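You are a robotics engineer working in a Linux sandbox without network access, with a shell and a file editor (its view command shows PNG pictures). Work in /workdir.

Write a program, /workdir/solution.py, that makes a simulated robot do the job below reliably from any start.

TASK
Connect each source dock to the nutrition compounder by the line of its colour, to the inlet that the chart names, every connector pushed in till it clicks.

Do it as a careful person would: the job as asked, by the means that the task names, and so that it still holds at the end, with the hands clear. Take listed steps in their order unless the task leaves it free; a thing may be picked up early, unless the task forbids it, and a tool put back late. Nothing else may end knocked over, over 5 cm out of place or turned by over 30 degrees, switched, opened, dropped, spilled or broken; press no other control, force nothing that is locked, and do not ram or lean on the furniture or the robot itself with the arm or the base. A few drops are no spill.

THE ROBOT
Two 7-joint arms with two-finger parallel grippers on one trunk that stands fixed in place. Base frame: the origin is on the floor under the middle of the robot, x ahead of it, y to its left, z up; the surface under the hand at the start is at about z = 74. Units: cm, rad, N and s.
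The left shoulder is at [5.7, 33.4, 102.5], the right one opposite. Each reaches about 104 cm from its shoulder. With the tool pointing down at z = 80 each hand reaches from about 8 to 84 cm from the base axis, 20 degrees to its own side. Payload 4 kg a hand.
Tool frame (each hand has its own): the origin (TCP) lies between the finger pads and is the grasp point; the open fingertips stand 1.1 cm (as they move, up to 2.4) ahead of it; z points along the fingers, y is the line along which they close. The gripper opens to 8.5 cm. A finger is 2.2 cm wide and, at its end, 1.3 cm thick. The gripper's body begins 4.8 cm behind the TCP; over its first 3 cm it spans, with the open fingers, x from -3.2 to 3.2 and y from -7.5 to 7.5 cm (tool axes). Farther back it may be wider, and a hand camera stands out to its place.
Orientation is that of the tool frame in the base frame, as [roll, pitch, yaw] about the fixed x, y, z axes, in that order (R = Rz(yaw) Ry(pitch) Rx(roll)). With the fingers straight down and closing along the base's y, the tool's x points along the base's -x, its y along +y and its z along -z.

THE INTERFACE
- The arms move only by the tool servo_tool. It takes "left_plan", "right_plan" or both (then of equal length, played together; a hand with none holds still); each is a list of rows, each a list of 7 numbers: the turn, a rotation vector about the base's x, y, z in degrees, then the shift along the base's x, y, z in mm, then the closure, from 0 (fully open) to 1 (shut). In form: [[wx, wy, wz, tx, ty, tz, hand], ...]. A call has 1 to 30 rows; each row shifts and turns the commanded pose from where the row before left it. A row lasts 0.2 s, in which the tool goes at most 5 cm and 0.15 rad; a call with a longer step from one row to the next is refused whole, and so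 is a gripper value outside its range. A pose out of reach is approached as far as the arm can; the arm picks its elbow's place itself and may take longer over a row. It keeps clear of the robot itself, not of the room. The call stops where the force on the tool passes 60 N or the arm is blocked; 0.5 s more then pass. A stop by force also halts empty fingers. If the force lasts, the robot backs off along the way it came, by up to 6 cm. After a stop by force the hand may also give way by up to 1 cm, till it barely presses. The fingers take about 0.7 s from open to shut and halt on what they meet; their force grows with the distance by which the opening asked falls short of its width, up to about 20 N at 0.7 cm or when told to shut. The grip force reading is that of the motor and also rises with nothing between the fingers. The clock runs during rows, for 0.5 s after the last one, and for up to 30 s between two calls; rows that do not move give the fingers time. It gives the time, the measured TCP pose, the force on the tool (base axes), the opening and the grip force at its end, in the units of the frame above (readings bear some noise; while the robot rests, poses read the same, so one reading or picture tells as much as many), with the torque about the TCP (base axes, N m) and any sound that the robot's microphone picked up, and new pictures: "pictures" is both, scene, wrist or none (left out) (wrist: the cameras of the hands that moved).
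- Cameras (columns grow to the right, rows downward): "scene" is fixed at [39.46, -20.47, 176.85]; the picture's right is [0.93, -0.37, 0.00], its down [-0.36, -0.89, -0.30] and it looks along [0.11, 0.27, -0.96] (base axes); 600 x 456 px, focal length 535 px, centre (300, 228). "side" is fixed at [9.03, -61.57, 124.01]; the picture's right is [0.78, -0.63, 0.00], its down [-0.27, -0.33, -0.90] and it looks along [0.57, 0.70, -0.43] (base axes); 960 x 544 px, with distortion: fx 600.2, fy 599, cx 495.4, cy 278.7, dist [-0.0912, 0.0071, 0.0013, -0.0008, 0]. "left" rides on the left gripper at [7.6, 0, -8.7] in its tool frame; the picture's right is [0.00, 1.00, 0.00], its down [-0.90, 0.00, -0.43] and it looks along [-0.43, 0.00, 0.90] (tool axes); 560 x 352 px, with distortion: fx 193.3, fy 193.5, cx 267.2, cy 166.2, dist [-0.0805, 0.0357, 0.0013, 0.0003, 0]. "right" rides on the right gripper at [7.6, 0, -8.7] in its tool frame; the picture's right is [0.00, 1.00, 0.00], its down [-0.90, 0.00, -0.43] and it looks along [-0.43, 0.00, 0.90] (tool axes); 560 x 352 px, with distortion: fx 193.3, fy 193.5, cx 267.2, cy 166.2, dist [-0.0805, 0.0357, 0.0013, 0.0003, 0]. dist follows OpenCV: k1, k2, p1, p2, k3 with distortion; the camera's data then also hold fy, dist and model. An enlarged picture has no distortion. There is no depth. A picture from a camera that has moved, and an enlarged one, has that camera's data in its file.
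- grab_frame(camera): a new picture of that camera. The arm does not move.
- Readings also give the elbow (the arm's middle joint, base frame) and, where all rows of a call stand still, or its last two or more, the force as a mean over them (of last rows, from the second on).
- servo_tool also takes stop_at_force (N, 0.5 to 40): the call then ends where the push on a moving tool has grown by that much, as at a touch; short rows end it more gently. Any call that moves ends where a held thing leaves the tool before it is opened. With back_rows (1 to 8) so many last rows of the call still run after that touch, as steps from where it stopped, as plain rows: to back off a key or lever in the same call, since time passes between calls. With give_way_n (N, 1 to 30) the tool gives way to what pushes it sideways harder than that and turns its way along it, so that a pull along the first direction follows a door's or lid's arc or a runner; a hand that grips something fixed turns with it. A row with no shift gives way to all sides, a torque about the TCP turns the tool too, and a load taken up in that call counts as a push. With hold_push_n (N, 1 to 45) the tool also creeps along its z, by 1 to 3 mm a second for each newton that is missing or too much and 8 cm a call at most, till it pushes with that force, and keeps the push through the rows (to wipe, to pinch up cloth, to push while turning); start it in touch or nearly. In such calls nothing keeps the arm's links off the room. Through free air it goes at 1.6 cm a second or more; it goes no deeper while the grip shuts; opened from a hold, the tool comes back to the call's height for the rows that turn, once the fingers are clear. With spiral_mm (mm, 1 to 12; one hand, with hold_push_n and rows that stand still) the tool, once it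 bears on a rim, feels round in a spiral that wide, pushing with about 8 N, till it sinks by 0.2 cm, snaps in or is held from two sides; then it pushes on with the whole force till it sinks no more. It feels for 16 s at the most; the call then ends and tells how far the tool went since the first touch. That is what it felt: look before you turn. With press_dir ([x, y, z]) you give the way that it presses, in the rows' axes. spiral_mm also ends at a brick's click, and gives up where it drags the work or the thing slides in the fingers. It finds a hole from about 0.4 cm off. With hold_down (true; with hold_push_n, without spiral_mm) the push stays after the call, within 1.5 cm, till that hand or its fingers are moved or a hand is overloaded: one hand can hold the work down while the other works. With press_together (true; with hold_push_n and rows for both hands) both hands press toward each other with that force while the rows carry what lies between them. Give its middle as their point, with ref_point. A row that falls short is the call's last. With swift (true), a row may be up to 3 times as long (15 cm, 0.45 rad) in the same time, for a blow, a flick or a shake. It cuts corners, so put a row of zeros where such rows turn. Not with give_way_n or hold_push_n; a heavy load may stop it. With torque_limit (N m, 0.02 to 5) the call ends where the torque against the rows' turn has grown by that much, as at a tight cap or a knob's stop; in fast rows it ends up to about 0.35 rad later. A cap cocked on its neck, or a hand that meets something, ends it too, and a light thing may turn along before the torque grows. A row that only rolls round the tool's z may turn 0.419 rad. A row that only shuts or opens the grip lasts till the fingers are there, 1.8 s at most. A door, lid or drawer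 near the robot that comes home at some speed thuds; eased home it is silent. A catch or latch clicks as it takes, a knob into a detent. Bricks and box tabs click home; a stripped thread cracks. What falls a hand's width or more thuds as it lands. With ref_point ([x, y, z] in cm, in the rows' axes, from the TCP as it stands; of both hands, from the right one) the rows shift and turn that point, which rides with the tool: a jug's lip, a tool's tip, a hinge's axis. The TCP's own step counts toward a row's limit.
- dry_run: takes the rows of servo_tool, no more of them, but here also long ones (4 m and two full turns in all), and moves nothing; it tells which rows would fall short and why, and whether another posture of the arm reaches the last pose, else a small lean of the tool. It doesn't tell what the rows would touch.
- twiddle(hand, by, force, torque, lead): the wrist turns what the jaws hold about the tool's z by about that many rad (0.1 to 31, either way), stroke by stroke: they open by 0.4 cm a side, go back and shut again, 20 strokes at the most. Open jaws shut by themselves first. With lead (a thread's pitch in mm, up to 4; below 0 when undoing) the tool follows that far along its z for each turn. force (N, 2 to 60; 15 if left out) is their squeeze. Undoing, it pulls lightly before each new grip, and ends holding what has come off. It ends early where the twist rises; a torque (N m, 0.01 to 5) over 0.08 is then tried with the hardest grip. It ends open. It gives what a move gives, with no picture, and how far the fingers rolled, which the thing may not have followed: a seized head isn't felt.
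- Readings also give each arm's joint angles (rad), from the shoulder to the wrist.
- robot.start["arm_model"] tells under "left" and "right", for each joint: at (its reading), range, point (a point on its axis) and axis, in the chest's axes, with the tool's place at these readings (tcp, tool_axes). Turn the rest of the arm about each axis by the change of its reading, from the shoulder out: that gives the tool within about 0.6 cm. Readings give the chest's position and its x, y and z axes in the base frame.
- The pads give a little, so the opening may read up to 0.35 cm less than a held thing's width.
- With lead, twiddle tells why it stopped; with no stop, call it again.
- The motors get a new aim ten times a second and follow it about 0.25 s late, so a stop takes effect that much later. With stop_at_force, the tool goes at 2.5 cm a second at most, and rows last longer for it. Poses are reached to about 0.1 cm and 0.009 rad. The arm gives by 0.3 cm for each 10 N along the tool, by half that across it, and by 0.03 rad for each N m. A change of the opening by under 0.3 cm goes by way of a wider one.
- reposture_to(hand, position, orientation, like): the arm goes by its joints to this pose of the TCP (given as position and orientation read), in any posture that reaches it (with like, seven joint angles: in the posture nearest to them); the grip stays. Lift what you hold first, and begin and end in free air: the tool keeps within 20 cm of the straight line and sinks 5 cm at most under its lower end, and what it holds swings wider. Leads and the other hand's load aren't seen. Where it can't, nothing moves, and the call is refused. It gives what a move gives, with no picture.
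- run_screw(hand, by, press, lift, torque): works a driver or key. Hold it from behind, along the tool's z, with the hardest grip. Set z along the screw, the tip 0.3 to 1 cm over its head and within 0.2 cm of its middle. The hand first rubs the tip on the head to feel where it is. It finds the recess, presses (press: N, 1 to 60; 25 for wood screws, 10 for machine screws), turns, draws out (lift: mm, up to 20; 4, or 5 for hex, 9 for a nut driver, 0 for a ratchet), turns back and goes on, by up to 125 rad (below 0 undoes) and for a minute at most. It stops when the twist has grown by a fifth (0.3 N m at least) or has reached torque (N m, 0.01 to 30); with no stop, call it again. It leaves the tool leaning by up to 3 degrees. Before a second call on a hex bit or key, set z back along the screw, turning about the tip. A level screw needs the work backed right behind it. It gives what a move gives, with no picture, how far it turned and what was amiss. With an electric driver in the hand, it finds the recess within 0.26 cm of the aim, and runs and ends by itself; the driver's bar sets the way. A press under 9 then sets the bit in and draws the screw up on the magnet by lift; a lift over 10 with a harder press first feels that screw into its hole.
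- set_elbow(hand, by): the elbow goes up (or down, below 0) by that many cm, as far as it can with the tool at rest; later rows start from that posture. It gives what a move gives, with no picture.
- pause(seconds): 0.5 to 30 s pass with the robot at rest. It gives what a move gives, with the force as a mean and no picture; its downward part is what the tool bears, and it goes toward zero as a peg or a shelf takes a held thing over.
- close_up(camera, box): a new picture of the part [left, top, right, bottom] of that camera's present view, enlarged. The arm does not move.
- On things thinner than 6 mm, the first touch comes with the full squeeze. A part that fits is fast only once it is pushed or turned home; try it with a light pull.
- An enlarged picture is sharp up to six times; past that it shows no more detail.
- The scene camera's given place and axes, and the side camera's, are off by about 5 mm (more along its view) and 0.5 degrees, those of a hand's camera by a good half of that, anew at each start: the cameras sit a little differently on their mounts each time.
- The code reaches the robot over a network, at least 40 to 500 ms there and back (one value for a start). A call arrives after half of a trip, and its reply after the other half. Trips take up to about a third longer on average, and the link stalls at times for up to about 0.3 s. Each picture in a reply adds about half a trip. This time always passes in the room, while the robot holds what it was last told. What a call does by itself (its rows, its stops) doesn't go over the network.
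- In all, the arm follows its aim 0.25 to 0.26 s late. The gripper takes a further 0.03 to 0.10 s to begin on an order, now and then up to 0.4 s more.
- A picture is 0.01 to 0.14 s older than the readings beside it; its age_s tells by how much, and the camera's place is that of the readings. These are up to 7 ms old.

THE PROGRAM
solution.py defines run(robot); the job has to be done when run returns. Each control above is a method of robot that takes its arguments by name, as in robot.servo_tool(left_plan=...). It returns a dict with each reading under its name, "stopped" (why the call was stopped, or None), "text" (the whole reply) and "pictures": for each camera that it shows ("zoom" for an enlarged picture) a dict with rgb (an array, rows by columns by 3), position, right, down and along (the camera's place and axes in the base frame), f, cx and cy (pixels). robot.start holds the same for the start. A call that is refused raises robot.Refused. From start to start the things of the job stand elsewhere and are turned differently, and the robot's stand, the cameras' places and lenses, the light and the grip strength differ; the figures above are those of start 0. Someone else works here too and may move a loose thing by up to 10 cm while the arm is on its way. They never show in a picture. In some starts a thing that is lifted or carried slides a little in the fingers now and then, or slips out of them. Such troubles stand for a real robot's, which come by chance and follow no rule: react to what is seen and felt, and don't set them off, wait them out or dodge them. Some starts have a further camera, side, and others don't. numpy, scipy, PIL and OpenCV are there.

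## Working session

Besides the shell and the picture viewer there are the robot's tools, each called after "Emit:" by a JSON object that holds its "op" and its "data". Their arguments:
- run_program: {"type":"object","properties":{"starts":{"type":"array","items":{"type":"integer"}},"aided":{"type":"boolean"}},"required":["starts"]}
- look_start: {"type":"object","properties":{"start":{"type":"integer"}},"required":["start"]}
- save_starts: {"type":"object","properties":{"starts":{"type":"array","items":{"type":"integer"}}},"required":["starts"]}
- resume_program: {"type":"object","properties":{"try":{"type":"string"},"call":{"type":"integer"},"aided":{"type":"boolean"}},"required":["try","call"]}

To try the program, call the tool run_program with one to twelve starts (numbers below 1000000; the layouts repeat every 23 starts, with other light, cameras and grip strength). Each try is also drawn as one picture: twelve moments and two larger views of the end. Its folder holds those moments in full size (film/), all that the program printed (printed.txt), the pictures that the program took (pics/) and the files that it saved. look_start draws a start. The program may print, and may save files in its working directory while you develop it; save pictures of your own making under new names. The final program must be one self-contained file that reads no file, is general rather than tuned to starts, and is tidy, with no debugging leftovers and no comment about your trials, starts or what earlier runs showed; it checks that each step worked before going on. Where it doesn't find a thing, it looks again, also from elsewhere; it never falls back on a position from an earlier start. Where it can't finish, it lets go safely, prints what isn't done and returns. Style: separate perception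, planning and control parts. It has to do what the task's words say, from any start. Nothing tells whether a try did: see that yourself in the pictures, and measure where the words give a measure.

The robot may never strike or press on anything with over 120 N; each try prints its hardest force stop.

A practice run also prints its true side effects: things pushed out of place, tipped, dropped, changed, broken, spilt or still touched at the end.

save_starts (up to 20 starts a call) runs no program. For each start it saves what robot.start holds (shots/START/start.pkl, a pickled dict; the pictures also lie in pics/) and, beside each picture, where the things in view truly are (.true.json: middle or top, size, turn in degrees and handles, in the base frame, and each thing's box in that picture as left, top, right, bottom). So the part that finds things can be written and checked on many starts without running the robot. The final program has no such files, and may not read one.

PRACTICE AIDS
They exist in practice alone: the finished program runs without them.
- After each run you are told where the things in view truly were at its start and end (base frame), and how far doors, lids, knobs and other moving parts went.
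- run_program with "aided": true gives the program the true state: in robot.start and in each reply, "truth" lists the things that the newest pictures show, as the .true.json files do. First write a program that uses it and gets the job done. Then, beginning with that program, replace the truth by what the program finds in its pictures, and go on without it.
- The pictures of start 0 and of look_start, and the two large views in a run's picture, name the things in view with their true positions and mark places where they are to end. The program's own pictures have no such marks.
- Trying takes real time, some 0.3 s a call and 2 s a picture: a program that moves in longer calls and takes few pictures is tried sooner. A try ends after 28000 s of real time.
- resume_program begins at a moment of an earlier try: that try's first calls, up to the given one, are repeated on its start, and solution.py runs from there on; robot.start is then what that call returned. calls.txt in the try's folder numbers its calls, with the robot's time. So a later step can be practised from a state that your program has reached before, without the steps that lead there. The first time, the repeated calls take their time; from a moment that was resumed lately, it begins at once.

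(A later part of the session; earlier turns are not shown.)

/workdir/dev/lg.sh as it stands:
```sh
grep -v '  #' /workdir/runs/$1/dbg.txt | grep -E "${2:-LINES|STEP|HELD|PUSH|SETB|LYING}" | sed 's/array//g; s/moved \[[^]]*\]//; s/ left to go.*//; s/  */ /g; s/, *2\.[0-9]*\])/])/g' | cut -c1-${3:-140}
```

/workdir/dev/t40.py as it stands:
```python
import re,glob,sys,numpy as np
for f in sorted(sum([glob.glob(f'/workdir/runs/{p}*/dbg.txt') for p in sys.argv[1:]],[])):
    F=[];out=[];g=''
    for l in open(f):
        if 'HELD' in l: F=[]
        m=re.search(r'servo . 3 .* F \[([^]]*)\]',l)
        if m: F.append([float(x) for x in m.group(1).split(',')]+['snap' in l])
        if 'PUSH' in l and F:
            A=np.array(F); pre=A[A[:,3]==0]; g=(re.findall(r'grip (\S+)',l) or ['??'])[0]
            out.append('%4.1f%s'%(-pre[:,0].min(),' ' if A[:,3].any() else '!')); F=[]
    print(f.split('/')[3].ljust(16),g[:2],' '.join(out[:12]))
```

Emit:
{"op": "run_program", "data": {"starts": [315943,325015,250234,251161,436294,473009,300012,813020,943402,308898,274064,460003]}}

```text
start 315943: the program ran to its end; ended at 659 s after 382 calls; force stops 0; side effects: none; picture: runs/031_start315943/film.png
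truly, at the start (base frame, cm): yellow line middle [48.3, 4.1, 74.3]; yellow connector middle [60.8, 6.4, 74.7], turned -111.0 degrees; yellow connector middle [57.6, -4.1, 74.7], turned -99.0 degrees; red line middle [52.4, 46.6, 74.3]; red connector middle [65.0, 50.7, 74.7], turned -104.0 degrees; red connector middle [61.7, 37.1, 74.7], turned -104.0 degrees; green line middle [56.7, -23.5, 74.3]; green connector middle [61.2, -11.0, 74.7], turned -51.0 degrees; green connector middle [69.9, -21.9, 74.7], turned -51.0 degrees; blue line middle [47.7, 3.8, 74.5]; blue connector middle [53.3, 16.5, 74.7], turned -55.0 degrees; blue connector middle [61.8, 1.4, 74.7], turned -72.0 degrees; glucose bottle middle [76.3, 27.0, 87.9], turned -90.0 degrees; amino acid bottle middle [76.3, 35.5, 87.9], turned -90.0 degrees; sterile water bottle middle [76.2, -15.5, 87.9], turned -90.0 degrees; saline bottle middle [76.2, -7.0, 87.9], turned -90.0 degrees
truly, at the end (base frame, cm): yellow line middle [60.1, 23.8, 77.7]; yellow connector middle [70.1, 12.2, 79.0], turned 90.0 degrees; yellow connector middle [70.1, 35.5, 79.0], turned 90.0 degrees; red line middle [59.6, 17.3, 76.9]; red connector middle [70.2, 27.0, 79.0], turned -90.0 degrees; red connector middle [70.1, 7.8, 79.0], turned -90.0 degrees; green line middle [60.2, 4.9, 76.9]; green connector middle [70.1, 16.6, 79.0], turned -90.0 degrees; green connector middle [70.1, -7.0, 79.0], turned -90.0 degrees; blue line middle [59.6, -6.0, 76.8]; blue connector middle [70.1, 3.4, 79.0], turned -90.0 degrees; blue connector middle [70.1, -15.5, 79.0], turned -90.0 degrees
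All eight connectors have clicked in.

start 325015: the program ran to its end; ended at 662 s after 388 calls; force stops 0; side effects: none; picture: runs/031_start325015/film.png
truly, at the start (base frame, cm): yellow line middle [57.4, -16.8, 74.3]; yellow connector middle [67.8, -8.5, 74.7], turned -83.0 degrees; yellow connector middle [69.5, -22.4, 74.7], turned -83.0 degrees; red line middle [47.3, 8.5, 74.5]; red connector middle [53.1, 19.8, 74.7], turned -62.0 degrees; red connector middle [61.0, 8.6, 74.8], turned -60.0 degrees; green line middle [50.0, -39.4, 74.3]; green connector middle [59.9, -30.5, 74.7], turned -80.0 degrees; green connector middle [62.4, -44.3, 74.7], turned -80.0 degrees; blue line middle [56.3, 5.4, 74.3]; blue connector middle [68.3, 11.2, 74.7], turned -96.0 degrees; blue connector middle [66.8, -2.7, 74.7], turned -95.0 degrees; saline bottle middle [76.2, -22.0, 87.9], turned -90.0 degrees; sterile water bottle middle [76.2, -30.5, 87.9], turned -90.0 degrees; glucose bottle middle [76.3, 12.0, 87.9], turned -90.0 degrees; amino acid bottle middle [76.3, 20.5, 87.9], turned -90.0 degrees
truly, at the end (base frame, cm): yellow line middle [60.0, 8.6, 77.3]; yellow connector middle [70.1, 20.5, 79.0], turned -90.0 degrees; yellow connector middle [70.1, -2.8, 79.0], turned -90.0 degrees; red line middle [59.7, 2.3, 76.6]; red connector middle [70.1, 12.0, 79.0], turned -90.0 degrees; red connector middle [70.1, -7.2, 79.0], turned -90.0 degrees; green line middle [60.1, -10.1, 77.1]; green connector middle [70.1, 1.6, 79.0], turned -90.0 degrees; green connector middle [70.1, -22.0, 79.0], turned -90.0 degrees; blue line middle [59.5, -21.0, 77.0]; blue connector middle [70.1, -11.6, 79.0], turned -90.0 degrees; blue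 connector middle [70.1, -30.5, 79.0], turned -90.0 degrees
All eight connectors have clicked in.

start 250234: the program ran to its end; ended at 691 s after 380 calls; force stops 0; side effects: none; picture: runs/031_start250234/film.png
truly, at the start (base frame, cm): yellow line middle [46.8, -13.7, 74.5]; yellow connector middle [56.5, -4.5, 74.8], turned -77.0 degrees; yellow connector middle [59.3, -18.3, 74.7], turned -79.0 degrees; red line middle [56.4, 27.7, 74.3]; red connector middle [69.0, 31.9, 74.7], turned -103.0 degrees; red connector middle [65.8, 18.3, 74.7], turned -103.0 degrees; green line middle [62.1, -39.7, 74.3]; green connector middle [67.8, -27.8, 74.7], turned -57.0 degrees; green connector middle [75.3, -39.5, 74.7], turned -57.0 degrees; blue line middle [49.7, -1.6, 74.3]; blue connector middle [62.3, 3.6, 74.7], turned -100.0 degrees; blue connector middle [59.2, -10.5, 74.7], turned -97.0 degrees; amino acid bottle middle [76.3, 20.5, 87.9], turned -90.0 degrees; glucose bottle middle [76.3, 12.0, 87.9], turned -90.0 degrees; sterile water bottle middle [76.2, -30.5, 87.9], turned -90.0 degrees; saline bottle middle [76.2, -22.0, 87.9], turned -90.0 degrees
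truly, at the end (base frame, cm): yellow line middle [60.1, 8.7, 77.1]; yellow connector middle [70.1, 20.5, 79.0], turned -90.0 degrees; yellow connector middle [70.1, -2.8, 79.0], turned -90.0 degrees; red line middle [59.6, 2.3, 76.7]; red connector middle [70.2, 12.0, 79.0], turned -90.0 degrees; red connector middle [70.1, -7.2, 79.0], turned -90.0 degrees; green line middle [60.3, -10.1, 76.8]; green connector middle [70.1, 1.6, 79.0], turned -90.0 degrees; green connector middle [70.1, -22.0, 79.0], turned -90.0 degrees; blue line middle [59.6, -21.0, 76.8]; blue connector middle [70.1, -11.6, 79.0], turned -90.0 degrees; blue connector middle [70.1, -30.5, 79.0], turned -90.0 degrees
All eight connectors have clicked in.

start 251161: the program ran to its end; ended at 702 s after 384 calls; force stops 0; side effects: none; picture: runs/031_start251161/film.png
truly, at the start (base frame, cm): yellow line middle [50.8, -12.3, 74.3]; yellow connector middle [61.8, -4.6, 74.7], turned -85.0 degrees; yellow connector middle [62.5, -18.6, 74.7], turned -88.0 degrees; red line middle [50.5, 37.4, 74.3]; red connector middle [63.7, 38.5, 74.7], turned -117.0 degrees; red connector middle [57.4, 26.0, 74.7], turned -117.0 degrees; green line middle [50.6, -13.8, 74.5]; green connector middle [63.8, -13.5, 74.7], turned -121.0 degrees; green connector middle [56.7, -25.6, 74.7], turned -121.0 degrees; blue line middle [53.3, 18.9, 74.3]; blue connector middle [66.6, 18.1, 74.7], turned -125.0 degrees; blue connector middle [58.5, 6.7, 74.7], turned -125.0 degrees; saline bottle middle [76.2, -17.0, 87.9], turned -90.0 degrees; sterile water bottle middle [76.2, -25.5, 87.9], turned -90.0 degrees; glucose bottle middle [76.3, 17.0, 87.9], turned -90.0 degrees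; amino acid bottle middle [76.3, 25.5, 87.9], turned -90.0 degrees
truly, at the end (base frame, cm): yellow line middle [60.1, 13.6, 77.2]; yellow connector middle [70.1, 25.5, 79.0], turned -90.0 degrees; yellow connector middle [70.1, 2.2, 79.0], turned -91.0 degrees; red line middle [59.7, 7.3, 76.6]; red connector middle [70.2, 17.0, 79.0], turned -90.0 degrees; red connector middle [70.1, -2.2, 79.0], turned -90.0 degrees; green line middle [60.2, -5.1, 77.1]; green connector middle [70.1, 6.6, 79.0], turned -90.0 degrees; green connector middle [70.1, -17.0, 79.0], turned -90.0 degrees; blue line middle [59.5, -15.9, 76.9]; blue connector middle [70.1, -6.6, 79.0], turned -90.0 degrees; blue connector middle [70.1, -25.5, 79.0], turned -90.0 degrees
All eight connectors have clicked in.

start 436294: the program ran to its end; ended at 648 s after 387 calls; force stops 0; side effects: none; picture: runs/031_start436294/film.png
truly, at the start (base frame, cm): yellow line middle [49.0, -10.8, 74.4]; yellow connector middle [53.1, 2.0, 74.7], turned -51.0 degrees; yellow connector middle [61.9, -9.0, 74.7], turned -51.0 degrees; red line middle [55.6, 32.7, 74.3]; red connector middle [68.8, 32.6, 74.7], turned -122.0 degrees; red connector middle [61.4, 20.7, 74.7], turned -122.0 degrees; green line middle [52.9, -30.1, 74.3]; green connector middle [60.7, -19.4, 74.7], turned -68.0 degrees; green connector middle [66.0, -32.4, 74.7], turned -68.0 degrees; blue line middle [48.7, -0.4, 74.3]; blue connector middle [61.9, 0.4, 74.7], turned -118.0 degrees; blue connector middle [55.4, -11.9, 74.7], turned -118.0 degrees; saline bottle middle [76.2, -22.0, 87.9], turned -90.0 degrees; sterile water bottle middle [76.2, -30.5, 87.9], turned -90.0 degrees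; amino acid bottle middle [76.3, 20.5, 87.9], turned -90.0 degrees; glucose bottle middle [76.3, 12.0, 87.9], turned -90.0 degrees
truly, at the end (base frame, cm): yellow line middle [60.2, 8.5, 77.3]; yellow connector middle [70.2, 20.5, 79.0], turned -90.0 degrees; yellow connector middle [70.1, -2.8, 79.0], turned -90.0 degrees; red line middle [59.6, 2.3, 76.8]; red connector middle [70.2, 12.0, 79.0], turned -90.0 degrees; red connector middle [70.1, -7.2, 79.0], turned -90.0 degrees; green line middle [60.3, -10.2, 76.9]; green connector middle [70.1, 1.6, 79.0], turned -90.0 degrees; green connector middle [70.1, -22.0, 79.0], turned -90.0 degrees; blue line middle [59.6, -21.0, 76.7]; blue connector middle [70.1, -11.6, 79.0], turned -90.0 degrees; blue connector middle [70.1, -30.5, 79.0], turned -90.0 degrees
All eight connectors have clicked in.

start 473009: the program ran to its end; ended at 651 s after 395 calls; force stops 0; side effects: none; picture: runs/031_start473009/film.png
truly, at the start (base frame, cm): yellow line middle [52.0, -25.4, 74.3]; yellow connector middle [61.1, -15.7, 74.7], turned -75.0 degrees; yellow connector middle [64.7, -29.2, 74.7], turned -75.0 degrees; red line middle [46.8, 10.6, 74.5]; red connector middle [57.4, 18.7, 74.7], turned -86.0 degrees; red connector middle [58.6, 4.2, 74.8], turned -87.0 degrees; green line middle [51.5, -46.1, 74.3]; green connector middle [61.6, -37.4, 74.7], turned -81.0 degrees; green connector middle [63.7, -51.3, 74.7], turned -81.0 degrees; blue line middle [55.3, 6.1, 74.3]; blue connector middle [65.2, 15.1, 74.7], turned -79.0 degrees; blue connector middle [67.7, 1.3, 74.7], turned -79.0 degrees; amino acid bottle middle [76.3, 15.5, 87.9], turned -90.0 degrees; glucose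 bottle middle [76.3, 7.0, 87.9], turned -90.0 degrees; sterile water bottle middle [76.2, -35.5, 87.9], turned -90.0 degrees; saline bottle middle [76.2, -27.0, 87.9], turned -90.0 degrees
truly, at the end (base frame, cm): yellow line middle [60.1, 3.6, 77.2]; yellow connector middle [70.1, 15.5, 79.0], turned -90.0 degrees; yellow connector middle [70.1, -7.8, 79.0], turned -90.0 degrees; red line middle [59.7, -2.6, 76.5]; red connector middle [70.1, 7.0, 79.0], turned -90.0 degrees; red connector middle [70.1, -12.2, 79.0], turned -90.0 degrees; green line middle [60.2, -15.1, 77.0]; green connector middle [70.1, -3.4, 79.0], turned -90.0 degrees; green connector middle [70.1, -27.0, 79.0], turned -91.0 degrees; blue line middle [59.5, -26.0, 76.8]; blue connector middle [70.1, -16.6, 79.0], turned -90.0 degrees; blue connector middle [70.1, -35.5, 79.0], turned -90.0 degrees
All eight connectors have clicked in.

start 300012: the program ran to its end; ended at 659 s after 356 calls; force stops 0; side effects: none; picture: runs/031_start300012/film.png
truly, at the start (base frame, cm): yellow line middle [55.5, 9.2, 74.3]; yellow connector middle [68.0, 13.8, 74.7], turned -102.0 degrees; yellow connector middle [65.1, 0.1, 74.7], turned -102.0 degrees; red line middle [48.9, 31.3, 74.3]; red connector middle [56.6, 42.2, 74.7], turned -67.0 degrees; red connector middle [62.1, 29.3, 74.7], turned -67.0 degrees; green line middle [45.0, -25.0, 74.3]; green connector middle [55.0, -16.3, 74.7], turned -81.0 degrees; green connector middle [57.3, -30.1, 74.7], turned -80.0 degrees; blue line middle [46.7, 15.6, 74.4]; blue connector middle [59.7, 18.3, 74.7], turned -110.0 degrees; blue connector middle [54.9, 5.1, 74.8], turned -110.0 degrees; saline bottle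 middle [76.2, -12.0, 87.9], turned -90.0 degrees; sterile water bottle middle [76.2, -20.5, 87.9], turned -90.0 degrees; glucose bottle middle [76.3, 22.0, 87.9], turned -90.0 degrees; amino acid bottle middle [76.3, 30.5, 87.9], turned -90.0 degrees
truly, at the end (base frame, cm): yellow line middle [60.1, 18.7, 77.1]; yellow connector middle [70.2, 30.5, 79.0], turned -90.0 degrees; yellow connector middle [70.1, 7.2, 79.0], turned -90.0 degrees; red line middle [59.6, 12.3, 76.6]; red connector middle [70.2, 22.0, 79.0], turned -90.0 degrees; red connector middle [70.1, 2.8, 78.9], turned -90.0 degrees; green line middle [60.3, -0.1, 76.6]; green connector middle [70.1, 11.6, 79.0], turned -90.0 degrees; green connector middle [70.1, -12.0, 79.0], turned -90.0 degrees; blue line middle [59.6, -11.1, 76.6]; blue connector middle [70.1, -1.6, 79.0], turned -90.0 degrees; blue connector middle [70.1, -20.5, 79.0], turned -90.0 degrees
All eight connectors have clicked in.

start 813020: the program ran to its end; ended at 850 s after 388 calls; force stops 0; side effects: none; picture: runs/031_start813020/film.png
truly, at the start (base frame, cm): yellow line middle [55.9, -0.8, 74.3]; yellow connector middle [68.5, 3.6, 74.7], turned -102.0 degrees; yellow connector middle [65.5, -10.0, 74.7], turned -102.0 degrees; red line middle [55.6, 18.5, 74.3]; red connector middle [61.7, 28.0, 74.7], turned -53.0 degrees; red connector middle [70.0, 16.7, 74.7], turned -53.0 degrees; green line middle [64.9, -30.4, 74.3]; green connector middle [69.6, -18.0, 74.7], turned -53.0 degrees; green connector middle [78.1, -29.1, 74.7], turned -53.0 degrees; blue line middle [54.5, 19.8, 74.5]; blue connector middle [67.9, 24.9, 74.7], turned -110.0 degrees; blue connector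 middle [63.2, 11.7, 74.7], turned -110.0 degrees; sterile water bottle middle [76.2, -20.5, 87.9], turned -90.0 degrees; saline bottle middle [76.2, -12.0, 87.9], turned -90.0 degrees; glucose bottle middle [76.3, 22.0, 87.9], turned -90.0 degrees; amino acid bottle middle [76.3, 30.5, 87.9], turned -90.0 degrees
truly, at the end (base frame, cm): yellow line middle [60.1, 18.7, 77.2]; yellow connector middle [70.1, 30.5, 79.0], turned -90.0 degrees; yellow connector middle [70.1, 7.2, 79.0], turned -90.0 degrees; red line middle [60.2, 14.6, 76.5]; red connector middle [70.2, 22.0, 79.0], turned -90.0 degrees; red connector middle [70.1, 2.8, 79.0], turned -90.0 degrees; green line middle [60.2, -0.1, 77.0]; green connector middle [70.1, 11.6, 79.0], turned -90.0 degrees; green connector middle [70.1, -12.0, 79.0], turned -90.0 degrees; blue line middle [59.8, -12.8, 76.9]; blue connector middle [70.1, -1.6, 79.0], turned -90.0 degrees; blue connector middle [70.1, -20.5, 79.0], turned -90.0 degrees
All eight connectors have clicked in.

start 943402: the program ran to its end; ended at 730 s after 375 calls; force stops 0; side effects: none; picture: runs/031_start943402/film.png
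truly, at the start (base frame, cm): yellow line middle [56.3, 2.9, 74.3]; yellow connector middle [68.5, 8.2, 74.7], turned -98.0 degrees; yellow connector middle [66.5, -5.6, 74.7], turned -98.0 degrees; red line middle [43.3, 21.1, 74.5]; red connector middle [49.5, 32.7, 74.7], turned -60.0 degrees; red connector middle [56.8, 20.7, 74.8], turned -62.0 degrees; green line middle [56.3, -36.6, 74.3]; green connector middle [67.5, -29.4, 74.7], turned -89.0 degrees; green connector middle [67.8, -43.4, 74.7], turned -89.0 degrees; blue line middle [51.3, 18.2, 74.4]; blue connector middle [64.6, 18.7, 74.7], turned -119.0 degrees; blue connector middle [57.7, 6.6, 74.8], turned -119.0 degrees; amino acid bottle middle [76.3, 25.5, 87.9], turned -90.0 degrees; glucose bottle middle [76.3, 17.0, 87.9], turned -90.0 degrees; saline bottle middle [76.3, -17.0, 87.9], turned -90.0 degrees; sterile water bottle middle [76.3, -25.5, 87.9], turned -90.0 degrees
truly, at the end (base frame, cm): yellow line middle [60.1, 13.7, 77.2]; yellow connector middle [70.1, 25.5, 79.0], turned -90.0 degrees; yellow connector middle [70.1, 2.2, 79.0], turned -90.0 degrees; red line middle [59.5, 7.3, 76.8]; red connector middle [70.1, 17.0, 79.0], turned -90.0 degrees; red connector middle [70.0, -2.2, 79.0], turned -90.0 degrees; green line middle [60.3, -5.1, 76.8]; green connector middle [70.1, 6.6, 79.0], turned -90.0 degrees; green connector middle [70.1, -17.0, 79.0], turned -90.0 degrees; blue line middle [59.6, -16.0, 76.7]; blue connector middle [70.2, -6.6, 79.0], turned -90.0 degrees; blue connector middle [70.1, -25.5, 79.0], turned -90.0 degrees
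All eight connectors have clicked in.

start 308898: the program ran to its end; ended at 788 s after 371 calls; force stops 0; side effects: none; picture: runs/031_start308898/film.png
truly, at the start (base frame, cm): yellow line middle [50.1, -14.5, 74.3]; yellow connector middle [58.3, -4.1, 74.7], turned -70.0 degrees; yellow connector middle [63.1, -17.2, 74.7], turned -70.0 degrees; red line middle [57.5, 16.2, 74.3]; red connector middle [66.4, 26.1, 74.7], turned -73.0 degrees; red connector middle [70.3, 12.7, 74.7], turned -74.0 degrees; green line middle [49.8, -28.9, 74.3]; green connector middle [61.5, -22.7, 74.7], turned -94.0 degrees; green connector middle [60.6, -36.7, 74.7], turned -94.0 degrees; blue line middle [52.6, 7.1, 74.5]; blue connector middle [64.4, 13.5, 74.8], turned -90.0 degrees; blue connector middle [63.1, 2.5, 74.7], turned -74.0 degrees; saline bottle middle [76.3, -17.0, 87.9], turned -90.0 degrees; glucose bottle middle [76.3, 17.0, 87.9], turned -90.0 degrees; amino acid bottle middle [76.3, 25.5, 87.9], turned -90.0 degrees; sterile water bottle middle [76.3, -25.5, 87.9], turned -90.0 degrees
truly, at the end (base frame, cm): yellow line middle [60.0, 13.7, 77.2]; yellow connector middle [70.1, 25.5, 79.0], turned -90.0 degrees; yellow connector middle [70.1, 2.2, 79.0], turned -90.0 degrees; red line middle [59.7, 7.3, 76.6]; red connector middle [70.1, 17.0, 79.0], turned -90.0 degrees; red connector middle [70.1, -2.2, 79.0], turned -90.0 degrees; green line middle [60.2, -5.1, 76.9]; green connector middle [70.1, 6.6, 78.9], turned -90.0 degrees; green connector middle [70.1, -17.0, 79.0], turned -90.0 degrees; blue line middle [59.6, -16.0, 76.8]; blue connector middle [70.1, -6.6, 79.0], turned -90.0 degrees; blue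 connector middle [70.1, -25.5, 79.0], turned -90.0 degrees
All eight connectors have clicked in.

start 274064: the program ran to its end; ended at 682 s after 374 calls; force stops 0; side effects: none; picture: runs/031_start274064/film.png
truly, at the start (base frame, cm): yellow line middle [51.7, -4.9, 74.3]; yellow connector middle [59.2, 6.0, 74.7], turned -66.0 degrees; yellow connector middle [64.9, -6.8, 74.7], turned -66.0 degrees; red line middle [50.7, 46.8, 74.3]; red connector middle [63.2, 51.1, 74.7], turned -103.0 degrees; red connector middle [60.1, 37.5, 74.7], turned -103.0 degrees; green line middle [59.7, -20.3, 74.3]; green connector middle [70.2, -12.2, 74.7], turned -84.0 degrees; green connector middle [71.7, -26.1, 74.7], turned -84.0 degrees; blue line middle [56.9, 21.8, 74.3]; blue connector middle [67.7, 29.6, 74.7], turned -86.0 degrees; blue connector middle [68.7, 15.6, 74.7], turned -86.0 degrees; glucose bottle middle [76.3, 27.0, 87.9], turned -90.0 degrees; amino acid bottle middle [76.3, 35.5, 87.9], turned -90.0 degrees; saline bottle middle [76.3, -7.0, 87.9], turned -90.0 degrees; sterile water bottle middle [76.3, -15.5, 87.9], turned -90.0 degrees
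truly, at the end (base frame, cm): yellow line middle [60.1, 23.8, 77.1]; yellow connector middle [70.1, 35.5, 79.0], turned -90.0 degrees; yellow connector middle [70.1, 12.2, 79.0], turned -90.0 degrees; red line middle [59.6, 17.3, 76.7]; red connector middle [70.1, 27.0, 79.0], turned -90.0 degrees; red connector middle [70.1, 7.8, 79.0], turned -90.0 degrees; green line middle [60.3, 4.9, 76.6]; green connector middle [70.1, 16.6, 78.9], turned -90.0 degrees; green connector middle [70.1, -7.0, 79.0], turned -90.0 degrees; blue line middle [59.6, -6.0, 76.7]; blue connector middle [70.1, 3.4, 79.0], turned -90.0 degrees; blue connector middle [70.1, -15.5, 79.0], turned -90.0 degrees
All eight connectors have clicked in.

start 460003: the program ran to its end; ended at 682 s after 398 calls; force stops 0; side effects: none; picture: runs/031_start460003/film.png
truly, at the start (base frame, cm): yellow line middle [56.3, -20.5, 74.3]; yellow connector middle [67.3, -14.5, 74.7], turned -97.0 degrees; yellow connector middle [67.9, -26.9, 74.7], turned -89.0 degrees; red line middle [53.3, 19.1, 74.3]; red connector middle [60.7, 30.1, 74.7], turned -65.0 degrees; red connector middle [66.5, 17.4, 74.7], turned -65.0 degrees; green line middle [55.1, -19.1, 74.5]; green connector middle [70.8, -22.2, 74.7], turned -122.0 degrees; green connector middle [50.6, -33.7, 74.7], turned -168.0 degrees; blue line middle [54.6, -1.6, 74.3]; blue connector middle [65.4, 6.1, 74.7], turned -87.0 degrees; blue connector middle [66.3, -7.9, 74.7], turned -86.0 degrees; amino acid bottle middle [76.3, 15.5, 87.9], turned -90.0 degrees; glucose bottle middle [76.3, 7.0, 87.9], turned -90.0 degrees; sterile water bottle middle [76.3, -35.5, 87.9], turned -90.0 degrees; saline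 bottle middle [76.3, -27.0, 87.9], turned -90.0 degrees
truly, at the end (base frame, cm): yellow line middle [60.1, 3.8, 76.9]; yellow connector middle [70.1, 15.5, 79.0], turned -90.0 degrees; yellow connector middle [70.1, -7.8, 79.0], turned -90.0 degrees; red line middle [59.6, -2.7, 76.4]; red connector middle [70.1, 7.0, 79.0], turned -90.0 degrees; red connector middle [70.1, -12.2, 78.9], turned -90.0 degrees; green line middle [60.3, -15.2, 76.5]; green connector middle [70.1, -3.4, 79.0], turned -90.0 degrees; green connector middle [70.1, -27.0, 79.0], turned -90.0 degrees; blue line middle [59.6, -25.9, 76.8]; blue connector middle [70.1, -16.6, 79.0], turned -90.0 degrees; blue connector middle [70.1, -35.5, 79.0], turned -90.0 degrees
All eight connectors have clicked in.
```

```bash
cd /workdir && python3 dev/t40.py 031 022; for d in runs/031*; do echo $d $(grep -c SETBACK $d/dbg.txt) $(grep -c STEP $d/dbg.txt) $(grep -c "pop" $d/dbg.txt) $(grep -c thud $d/dbg.txt) $(grep GAP $d/dbg.txt | awk '{print $NF}' | tr '\n' ' '); done
```

```text
022_start100     21 11.7  10.1  11.5  15.0  11.0   9.0  11.3  10.7 
022_start101     31 10.5  12.2  10.8  10.5  11.4  11.7  10.9  10.9 
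022_start102     43 11.0  12.0   9.6   9.4  11.9  11.3  10.7  10.9 
022_start103     24  9.0  10.9  12.5  11.8  11.0  12.9  10.3  12.5 
022_start104     42 11.0  11.9  13.1  11.5  10.1  11.9  10.8  10.4 
022_start105     42 11.2  11.0  10.8  10.4  11.4  10.0  11.6  11.4 
031_start250234  43 11.9   9.7  10.1  10.7  12.3  11.3  12.4  10.9 
031_start251161  30 11.7   9.9  12.0  12.3  11.3  10.9  12.0  10.8 
031_start274064  37 12.4  12.0  11.9  12.1  11.8   9.3  10.1  10.3 
031_start300012  37 11.5  12.1  11.4   9.8  10.3  11.5  11.6   9.3 
031_start308898  42 11.0  10.1  12.7  11.1  10.6  10.6  10.1  11.5 
031_start315943  36  9.9  11.6   9.8  13.0  10.6  11.8  12.5  12.1 
031_start325015  42 10.7   9.9  12.6   9.0  11.6  10.0   9.5  10.4 
031_start436294  21 11.2  10.7  11.9  10.6   9.9  11.6  10.8  11.4 
031_start460003  20 11.1  10.0  13.3   9.6  11.0   9.7  10.2  11.1 
031_start473009  26 10.6  10.7   9.5  11.1   9.9  11.5  10.7  12.2 
031_start813020  33 11.5   9.5  10.0  10.1   8.7  11.1   9.6   9.3 
031_start943402  40 10.3  10.4  11.4  10.5  11.9   9.9  12.8  11.7 
runs/031_start250234 0 12 0 0 -0.04 -0.02 -0.04 0.06 -0.06 0.02 0.02 0.0
runs/031_start251161 0 12 0 0 -0.08 -0.08 -0.08 0.02 -0.02 0.06 0.04 0.02
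runs/031_start274064 0 12 0 0 -0.12 -0.08 -0.14 0.06 -0.02 0.1 0.04 0.06
runs/031_start300012 0 11 0 0 -0.04 0.02 -0.06 0.1 0.04 0.12 0.08 0.08
runs/031_start308898 0 12 0 0 -0.02 0.02 0.0 0.14 -0.08 0.08 0.02 0.06
runs/031_start315943 0 12 0 0 -0.08 -0.14 -0.06 -0.02 -0.1 0.0 -0.02 -0.04
runs/031_start325015 0 12 0 0 -0.04 -0.04 -0.06 0.1 -0.12 -0.02 -0.06 -0.06
runs/031_start436294 0 12 0 0 -0.08 -0.1 -0.12 0.04 -0.16 -0.04 -0.08 -0.02
runs/031_start460003 0 13 0 0 0.0 -0.02 -0.04 0.1 0.02 0.06 0.02 0.0
runs/031_start473009 0 12 0 1 -0.06 -0.06 -0.08 0.02 -0.1 0.06 -0.02 0.04
runs/031_start813020 0 12 0 0 -0.04 -0.08 -0.04 0.02 -0.02 0.04 0.02 -0.04
runs/031_start943402 0 12 0 0 -0.06 -0.12 -0.1 -0.02 0.02 0.08 0.02 0.04
```

View /workdir/runs/031_start813020/film.png

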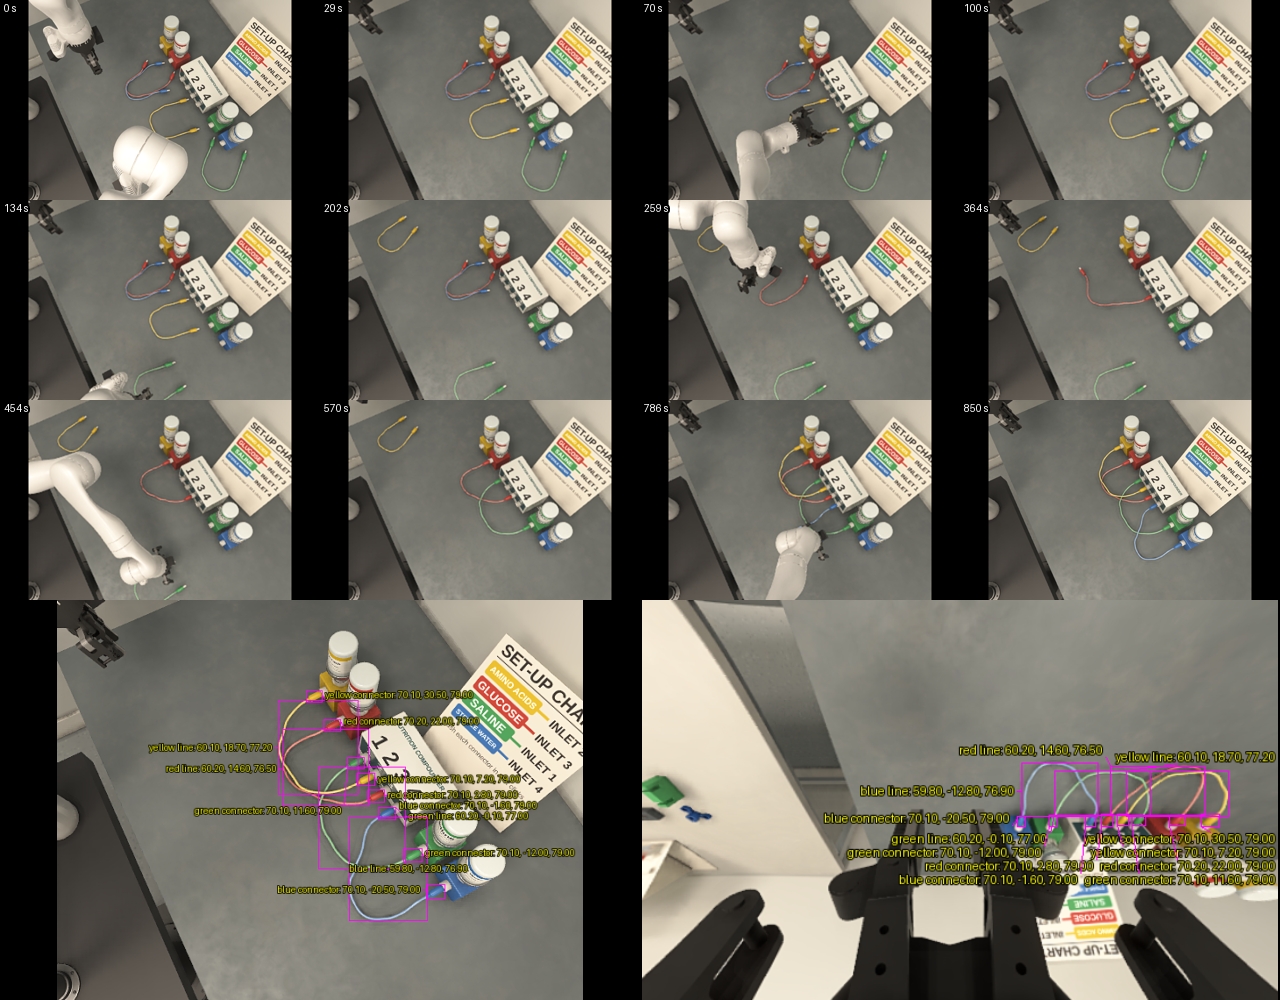

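```bash
cd /workdir && grep -n -B14 -A8 thud runs/031_start473009/dbg.txt | sed 's/ q \[[^]]*\]//' | cut -c1-220; grep -l thud runs/0[2-3]*/dbg.txt; grep -c thud runs/0[2-3]*/calls.txt | grep -v ':0'
```

```text
84- 151.4   #74 zoom {'camera': 'right', 'box': [0, 0, 358, 225]}
85- 151.4   #75 zoom {'camera': 'right', 'box': [201, 0, 560, 225]}
86- 151.4 LINES 2.6s r[(-13, 14, 0), (-14, 30, 10)] y[(-27, 64, 30), (-18, 53, 30)] g[(-21, -24, -10), (-21, -33, 10)] b*[(-6, 25, 10), (-4, 11, 10)]
87- 151.4 STEP 0.9s ('Shift', 'blue', 'right') (array([-22.08,  16.69,   2.35]), array([-41.  , -51.  ,   2.75]), False)
88- 157.1   #76 repos l 0 [29.98, 60.08, 110.01] F [0.3, -0.7, 1.3] o 2.72  
89- 163.2   #77 repos r 0 [48.94, 6.61, 104.05] F [0.5, 0.1, 0.0] o 2.72  
90- 165.0   #78 servo r 6 [48.58, 6.43, 87.43] F [0.7, 0.5, -0.2] o 1.72  
91- 165.0   #79 zoom {'camera': 'right', 'box': [128, 55, 408, 231]}
92- 165.0 LINES 0.6s r[(-13, 14, 0)] y[] g[] b*[(-4, 11, 180), (-7, 25, 180)]
93- 167.0   #80 servo r 3 [48.92, 6.89, 78.33] F [1.1, 0.6, 0.1] o 1.72  
94- 167.7   #81 servo r 1 [48.93, 6.56, 77.82] F [-0.6, 0.1, 0.1] o 1.72  
95- 168.5   #82 servo r 1 [48.95, 6.61, 78.05] F [0.0, 0.5, 0.0] o 1.72  
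96- 170.1   #83 servo r 1 [49.03, 6.62, 76.42] F [-0.2, -0.5, 0.8] o 1.72 stopped in row 1 (right hand): the force on the tool changed by as much as was asked; the commanded pose now lies on the row's line, as far along 
97- 171.2   #84 servo r 1 [48.99, 6.67, 76.42] F [-0.4, 0.6, 2.3] o 0.41  
98: 177.7   #85 servo r 30 [55.77, -38.8, 99.92] F [1.2, 0.2, -0.7] o 0.41  thud
99- 181.5   #86 servo r 16 [58.83, -69.67, 99.85] F [-0.5, 0.4, 0.4] o 0.41  
100- 185.3   #87 servo r 16 [29.96, -61.16, 76.59] F [0.4, 0.5, 0.8] o 0.41  
101- 186.4   #88 servo r 1 [29.93, -61.15, 76.62] F [0.0, -0.9, 0.7] o 2.72  
102- 188.8   #89 servo r 8 [29.99, -61.36, 104.18] F [0.1, 0.3, 0.3] o 2.72  
103- 190.6   #90 repos l 0 [35.99, 40.0, 110.01] F [0.5, 1.0, 0.0] o 2.72  
104- 196.8   #91 repos r 0 [35.98, -40.05, 109.96] F [-0.7, -1.1, 0.6] o 2.72  
105- 196.8   #92 zoom {'camera': 'left', 'box': [0, 0, 358, 225]}
106- 196.8   #93 zoom {'camera': 'left', 'box': [201, 0, 560, 225]}
runs/020_start30/dbg.txt
runs/023_start47/dbg.txt
runs/024_start11/dbg.txt
runs/024_start19/dbg.txt
runs/024_start3/dbg.txt
runs/024_start30/dbg.txt
runs/024_start56/dbg.txt
runs/031_start473009/dbg.txt
```

```bash
cd /workdir && sh dev/lg.sh 031_start460003 'STEP|SETB|LINES' 200; sh dev/lg.sh 031_start473009 'STEP|SETB|LINES' 200; ls runs/031_start473009 runs/031_start473009/film
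```

```text
 81.4 LINES 1.7s r[(-11, 40, 20), (-5, 27, 20)] y*[(-3, -17, 0), (-4, -5, -10)] g[(-21, -23, -80), (-1, -11, -30)] b[(-6, 16, 0), (-5, 2, 0)]
 81.4 STEP 0.7s ('Shift', 'red', 'left') (([-23.47, 26.48]), ([-41. , 28. ]), False)
 102.3 LINES 0.5s r[(-10, 40, 20)] y[] g[] b[]
 124.1 LINES 2.0s r[(-24, 33, -10), (-24, 22, 10)] y*[(-3, -17, 0), (-4, -4, 0)] g[(-21, -23, -80), (-1, -11, -30)] b[(-6, 16, 0), (-5, 2, 0)]
 124.1 STEP 0.8s ('Shift', 'blue', 'right') (([-22.7 , 8.62]), ([-41. , -51. ]), False)
 136.7 LINES 0.7s r[] y[(-4, -4, 0), (-8, -5, 120)] g[] b[(-5, 2, 0)]
 166.7 LINES 2.2s r[(-24, 33, -10), (-24, 22, 10)] y*[(-3, -17, 0), (-4, -5, -10)] g[(-20, -23, -80), (-1, -12, -30)] b[(-27, -62, -10), (-23, -51, -20)]
 166.7 STEP 2.4s ('Shift', 'green', 'right') (([-21.7 , -17.49]), ([-36.97, -28.77]), False)
 178.0 LINES 0.5s r[] y[(-4, -17, -170)] g[(-20, -23, -80)] b[]
 200.0 LINES 2.7s r[(-24, 33, -10), (-24, 22, 10)] y*[(-4, -5, 0), (-3, -17, 0)] g[(-37, -34, -100), (-9, -16, 0)] b[(-27, -62, -10), (-23, -51, -20)]
 200.0 STEP 0.6s ('Shift', 'green', 'right') (([-28.27, -15.9 ]), ([-36.97, -28.77]), False)
 212.2 LINES 0.6s r[] y*[] g[] b[]
 236.0 LINES 2.4s r[(-24, 33, -10), (-24, 22, 10)] y[(-4, -17, 0), (-4, -5, -10)] g[(-20, -23, 0), (-20, -35, 0)] b[(-27, -62, -10), (-23, -51, -20)]
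 236.0 STEP 0.4s ('Shift', 'yellow', 'left') (([-20.93, -11.33]), ([-37.97, 51.95]), False)
 249.3 LINES 0.6s r[] y[(-4, -4, -170)] g[] b[]
 278.3 LINES 2.2s r[(-24, 33, -10), (-24, 22, 10)] y[(-21, 50, 20), (-22, 61, 10)] g[(-20, -23, 0), (-20, -35, 0)] b[(-27, -62, -10), (-23, -51, -20)]
 278.3 STEP 0.3s ('Plug', 'green', 'right') (([-18.79, -22.71, 0.75]), 0)
 286.6 LINES 0.6s r[] y[] g[(-20, -35, 0), (-20, -23, 0)] b[]
 327.4 LINES 2.3s r[(-24, 34, 0), (-24, 22, 10)] y[(-22, 62, 10), (-21, 50, 20)] g[(-21, -18, -80)] b[(-27, -62, -10), (-23, -51, -20)]
 327.4 STEP 0.1s ('Plug', 'green', 'right') (([-20.75, -19.23, 0.75]), 'green')
 337.2 LINES 0.6s r[] y[] g[(-21, -19, -80)] b[]
 373.9 LINES 2.0s r[(-24, 33, -10), (-24, 22, 10)] y[(-22, 62, 10), (-21, 50, 20)] g[] b[(-27, -62, -10), (-23, -51, -20)]
 373.9 STEP 0.2s ('Plug', 'red', 'right') (([-22.75, 22.15, 0.75]), 2)
 385.7 LINES 0.6s r[(-24, 33, -10), (-24, 22, 0)] y[] g[] b[]
 426.5 LINES 2.0s r[(-22, 20, 80)] y[(-22, 61, 10), (-21, 50, 20)] g*[] b[(-27, -62, -10), (-23, -51, -20)]
 426.5 STEP 0.2s ('Plug', 'red', 'left') (([-21.88, 21.44, 0.75]), 'red')
 437.0 LINES 0.4s r[(-22, 21, 80)] y[] g[] b[]
 475.8 LINES 1.7s r[] y[(-22, 62, 10), (-21, 50, 20)] g*[] b[(-27, -62, -10), (-23, -51, -20)]
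 475.8 STEP 0.1s ('Plug', 'blue', 'right') (([-21.77, -51.05, 0.75]), 3)
 482.7 LINES 0.4s r[] y[] g[] b[(-26, -62, -10), (-23, -51, -20)]
 518.6 LINES 1.7s r[] y[(-22, 61, 10), (-21, 50, 20)] g*[] b[(-24, -27, -80)]
 518.6 STEP 0.1s ('Plug', 'blue', 'right') (([-23.8 , -28.56, 0.75]), 'blue')
 526.9 LINES 0.4s r[] y[] g[] b[(-24, -28, -80)]
 561.4 LINES 1.7s r[] y[(-22, 61, 10), (-21, 50, 20)] g*[] b[]
 561.4 STEP 0.2s ('Plug', 'yellow', 'left') (([-19.56, 50.3 , 0.75]), 1)
 570.1 LINES 0.6s r[] y[(-22, 62, 10), (-21, 50, 20)] g[] b[]
 612.1 LINES 2.0s r*[] y[(-22, 25, 80)] g*[] b[(-9, -30, 70)]
 612.1 STEP 0.1s ('Plug', 'yellow', 'left') (([-21.39, 26.66, 0.75]), 'yellow')
 622.1 LINES 0.4s r[] y[(-22, 26, 80)] g[] b[]
 68.8 LINES 1.6s r[(-13, 14, 0), (-14, 29, 10)] y[(-7, -19, 10), (-10, -6, 10)] g[(-8, -41, 10), (-10, -27, 10)] b*[(-6, 25, 10), (-4, 11, 10)]
 68.8 STEP 1.3s ('Shift', 'yellow', 'left') (([-25.31, -13.38]), ([-37.91, 51.94]), False)
 91.4 LINES 0.4s r[] y[(-10, -6, 20)] g[] b[]
 118.8 LINES 2.1s r[(-14, 30, 10), (-13, 14, 0)] y[(-18, 53, 30), (-27, 64, 30)] g[(-10, -27, 10), (-8, -41, 10)] b*[(-4, 11, 10), (-6, 25, 10)]
 118.8 STEP 0.6s ('Shift', 'green', 'right') (([-25.22, -37.41]), ([-37.14, -28.89]), False)
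 128.9 LINES 0.7s r[] y[] g*[(-8, -41, 10)] b[]
 151.4 LINES 2.6s r[(-13, 14, 0), (-14, 30, 10)] y[(-27, 64, 30), (-18, 53, 30)] g[(-21, -24, -10), (-21, -33, 10)] b*[(-6, 25, 10), (-4, 11, 10)]
 151.4 STEP 0.9s ('Shift', 'blue', 'right') (([-22.08, 16.69]), ([-41. , -51. ]), False)
 165.0 LINES 0.6s r[(-13, 14, 0)] y[] g[] b*[(-4, 11, 180), (-7, 25, 180)]
 196.8 LINES 2.5s r[(-12, 11, 20), (-17, 22, 20)] y[(-27, 64, 30), (-18, 53, 30)] g[(-21, -24, -10), (-21, -34, 10)] b[(-25, -61, -10), (-24, -49, -20)]
 196.8 STEP 0.6s ('Shift', 'red', 'left') (([-30.24, 9.8 ]), ([-41. , 28. ]), False)
 210.6 LINES 0.6s r[(-17, 22, 10)] y[] g[] b[]
 237.3 LINES 2.2s r[(-23, 32, -10), (-24, 25, 30)] y[(-18, 53, 30), (-27, 64, 30)] g[(-21, -34, 10), (-21, -24, -10)] b[(-25, -61, -10), (-24, -49, -20)]
 237.3 STEP 0.2s ('Plug', 'red', 'right') (([-23.07, 25.98, 0.75]), 2)
 249.2 LINES 0.5s r[(-23, 31, -20), (-24, 25, 20)] y[(-18, 53, 30)] g[] b[]
 288.2 LINES 1.9s r[(-23, 23, 80)] y[(-18, 53, 30), (-27, 64, 30)] g[(-20, -33, 10), (-20, -24, -10)] b[(-25, -61, -10), (-24, -49, -20)]
 288.2 STEP 0.3s ('Plug', 'red', 'left') (([-22.33, 23.97, 0.75]), 'red')
 298.7 LINES 0.6s r[(-23, 23, 80)] y[] g[] b[]
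 338.3 LINES 2.3s r[] y[(-18, 53, 30), (-27, 64, 30)] g[(-20, -34, 10), (-21, -24, -10)] b[(-26, -61, -10), (-24, -49, -20)]
 338.3 STEP 0.2s ('Plug', 'green', 'right') (([-19.28, -23.83, 0.75]), 0)
 346.6 LINES 0.7s r[] y[] g[(-20, -34, 10), (-20, -24, -10)] b[]
 387.8 LINES 1.7s r*[] y[(-27, 64, 30), (-18, 53, 30)] g[(-21, -17, -80)] b[(-25, -62, -10), (-24, -49, -20)]
 387.8 STEP 0.1s ('Plug', 'green', 'right') (([-21. , -18.7 , 0.75]), 'green')
 397.0 LINES 0.4s r[] y[] g[(-21, -18, -80)] b[]
 432.5 LINES 1.8s r*[] y[(-27, 64, 30), (-18, 53, 30)] g*[] b[(-25, -61, -10), (-24, -49, -20)]
 432.5 STEP 0.1s ('Plug', 'yellow', 'left') (([-17.24, 53.87, 0.75]), 1)
 442.9 LINES 0.5s r[] y[(-27, 64, 30), (-18, 53, 30)] g[] b[]
 487.5 LINES 1.7s r*[] y[(-23, 26, 90)] g*[] b[(-24, -49, -20), (-25, -62, -10)]
 487.5 STEP 0.1s ('Plug', 'yellow', 'left') (([-22.8 , 27.48, 0.75]), 'yellow')
 497.6 LINES 0.6s r[] y[(-23, 26, 80)] g[] b[]
 535.0 LINES 1.7s r*[] y[] g*[] b[(-26, -61, -10), (-24, -49, -20)]
 535.0 STEP 0.1s ('Plug', 'blue', 'right') (([-22.4 , -49.87, 0.75]), 3)
 542.9 LINES 0.5s r[] y[] g[] b[(-25, -62, -10), (-24, -49, -20)]
 582.2 LINES 1.8s r*[] y[] g*[] b[(-24, -28, -80)]
 582.2 STEP 0.1s ('Plug', 'blue', 'right') (([-23.47, -29.22, 0.75]), 'blue')
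 590.6 LINES 0.4s r[] y[] g[] b[(-24, -28, -80)]
runs/031_start473009:
calls.txt
data.pkl
dbg.txt
film
film.png
pics
printed.txt
solution.py

runs/031_start473009/film:
00_0s.png
01_30s.png
02_59s.png
03_95s.png
04_127s.png
05_163s.png
06_226s.png
07_284s.png
08_357s.png
09_441s.png
10_552s.png
11_651s.png
```

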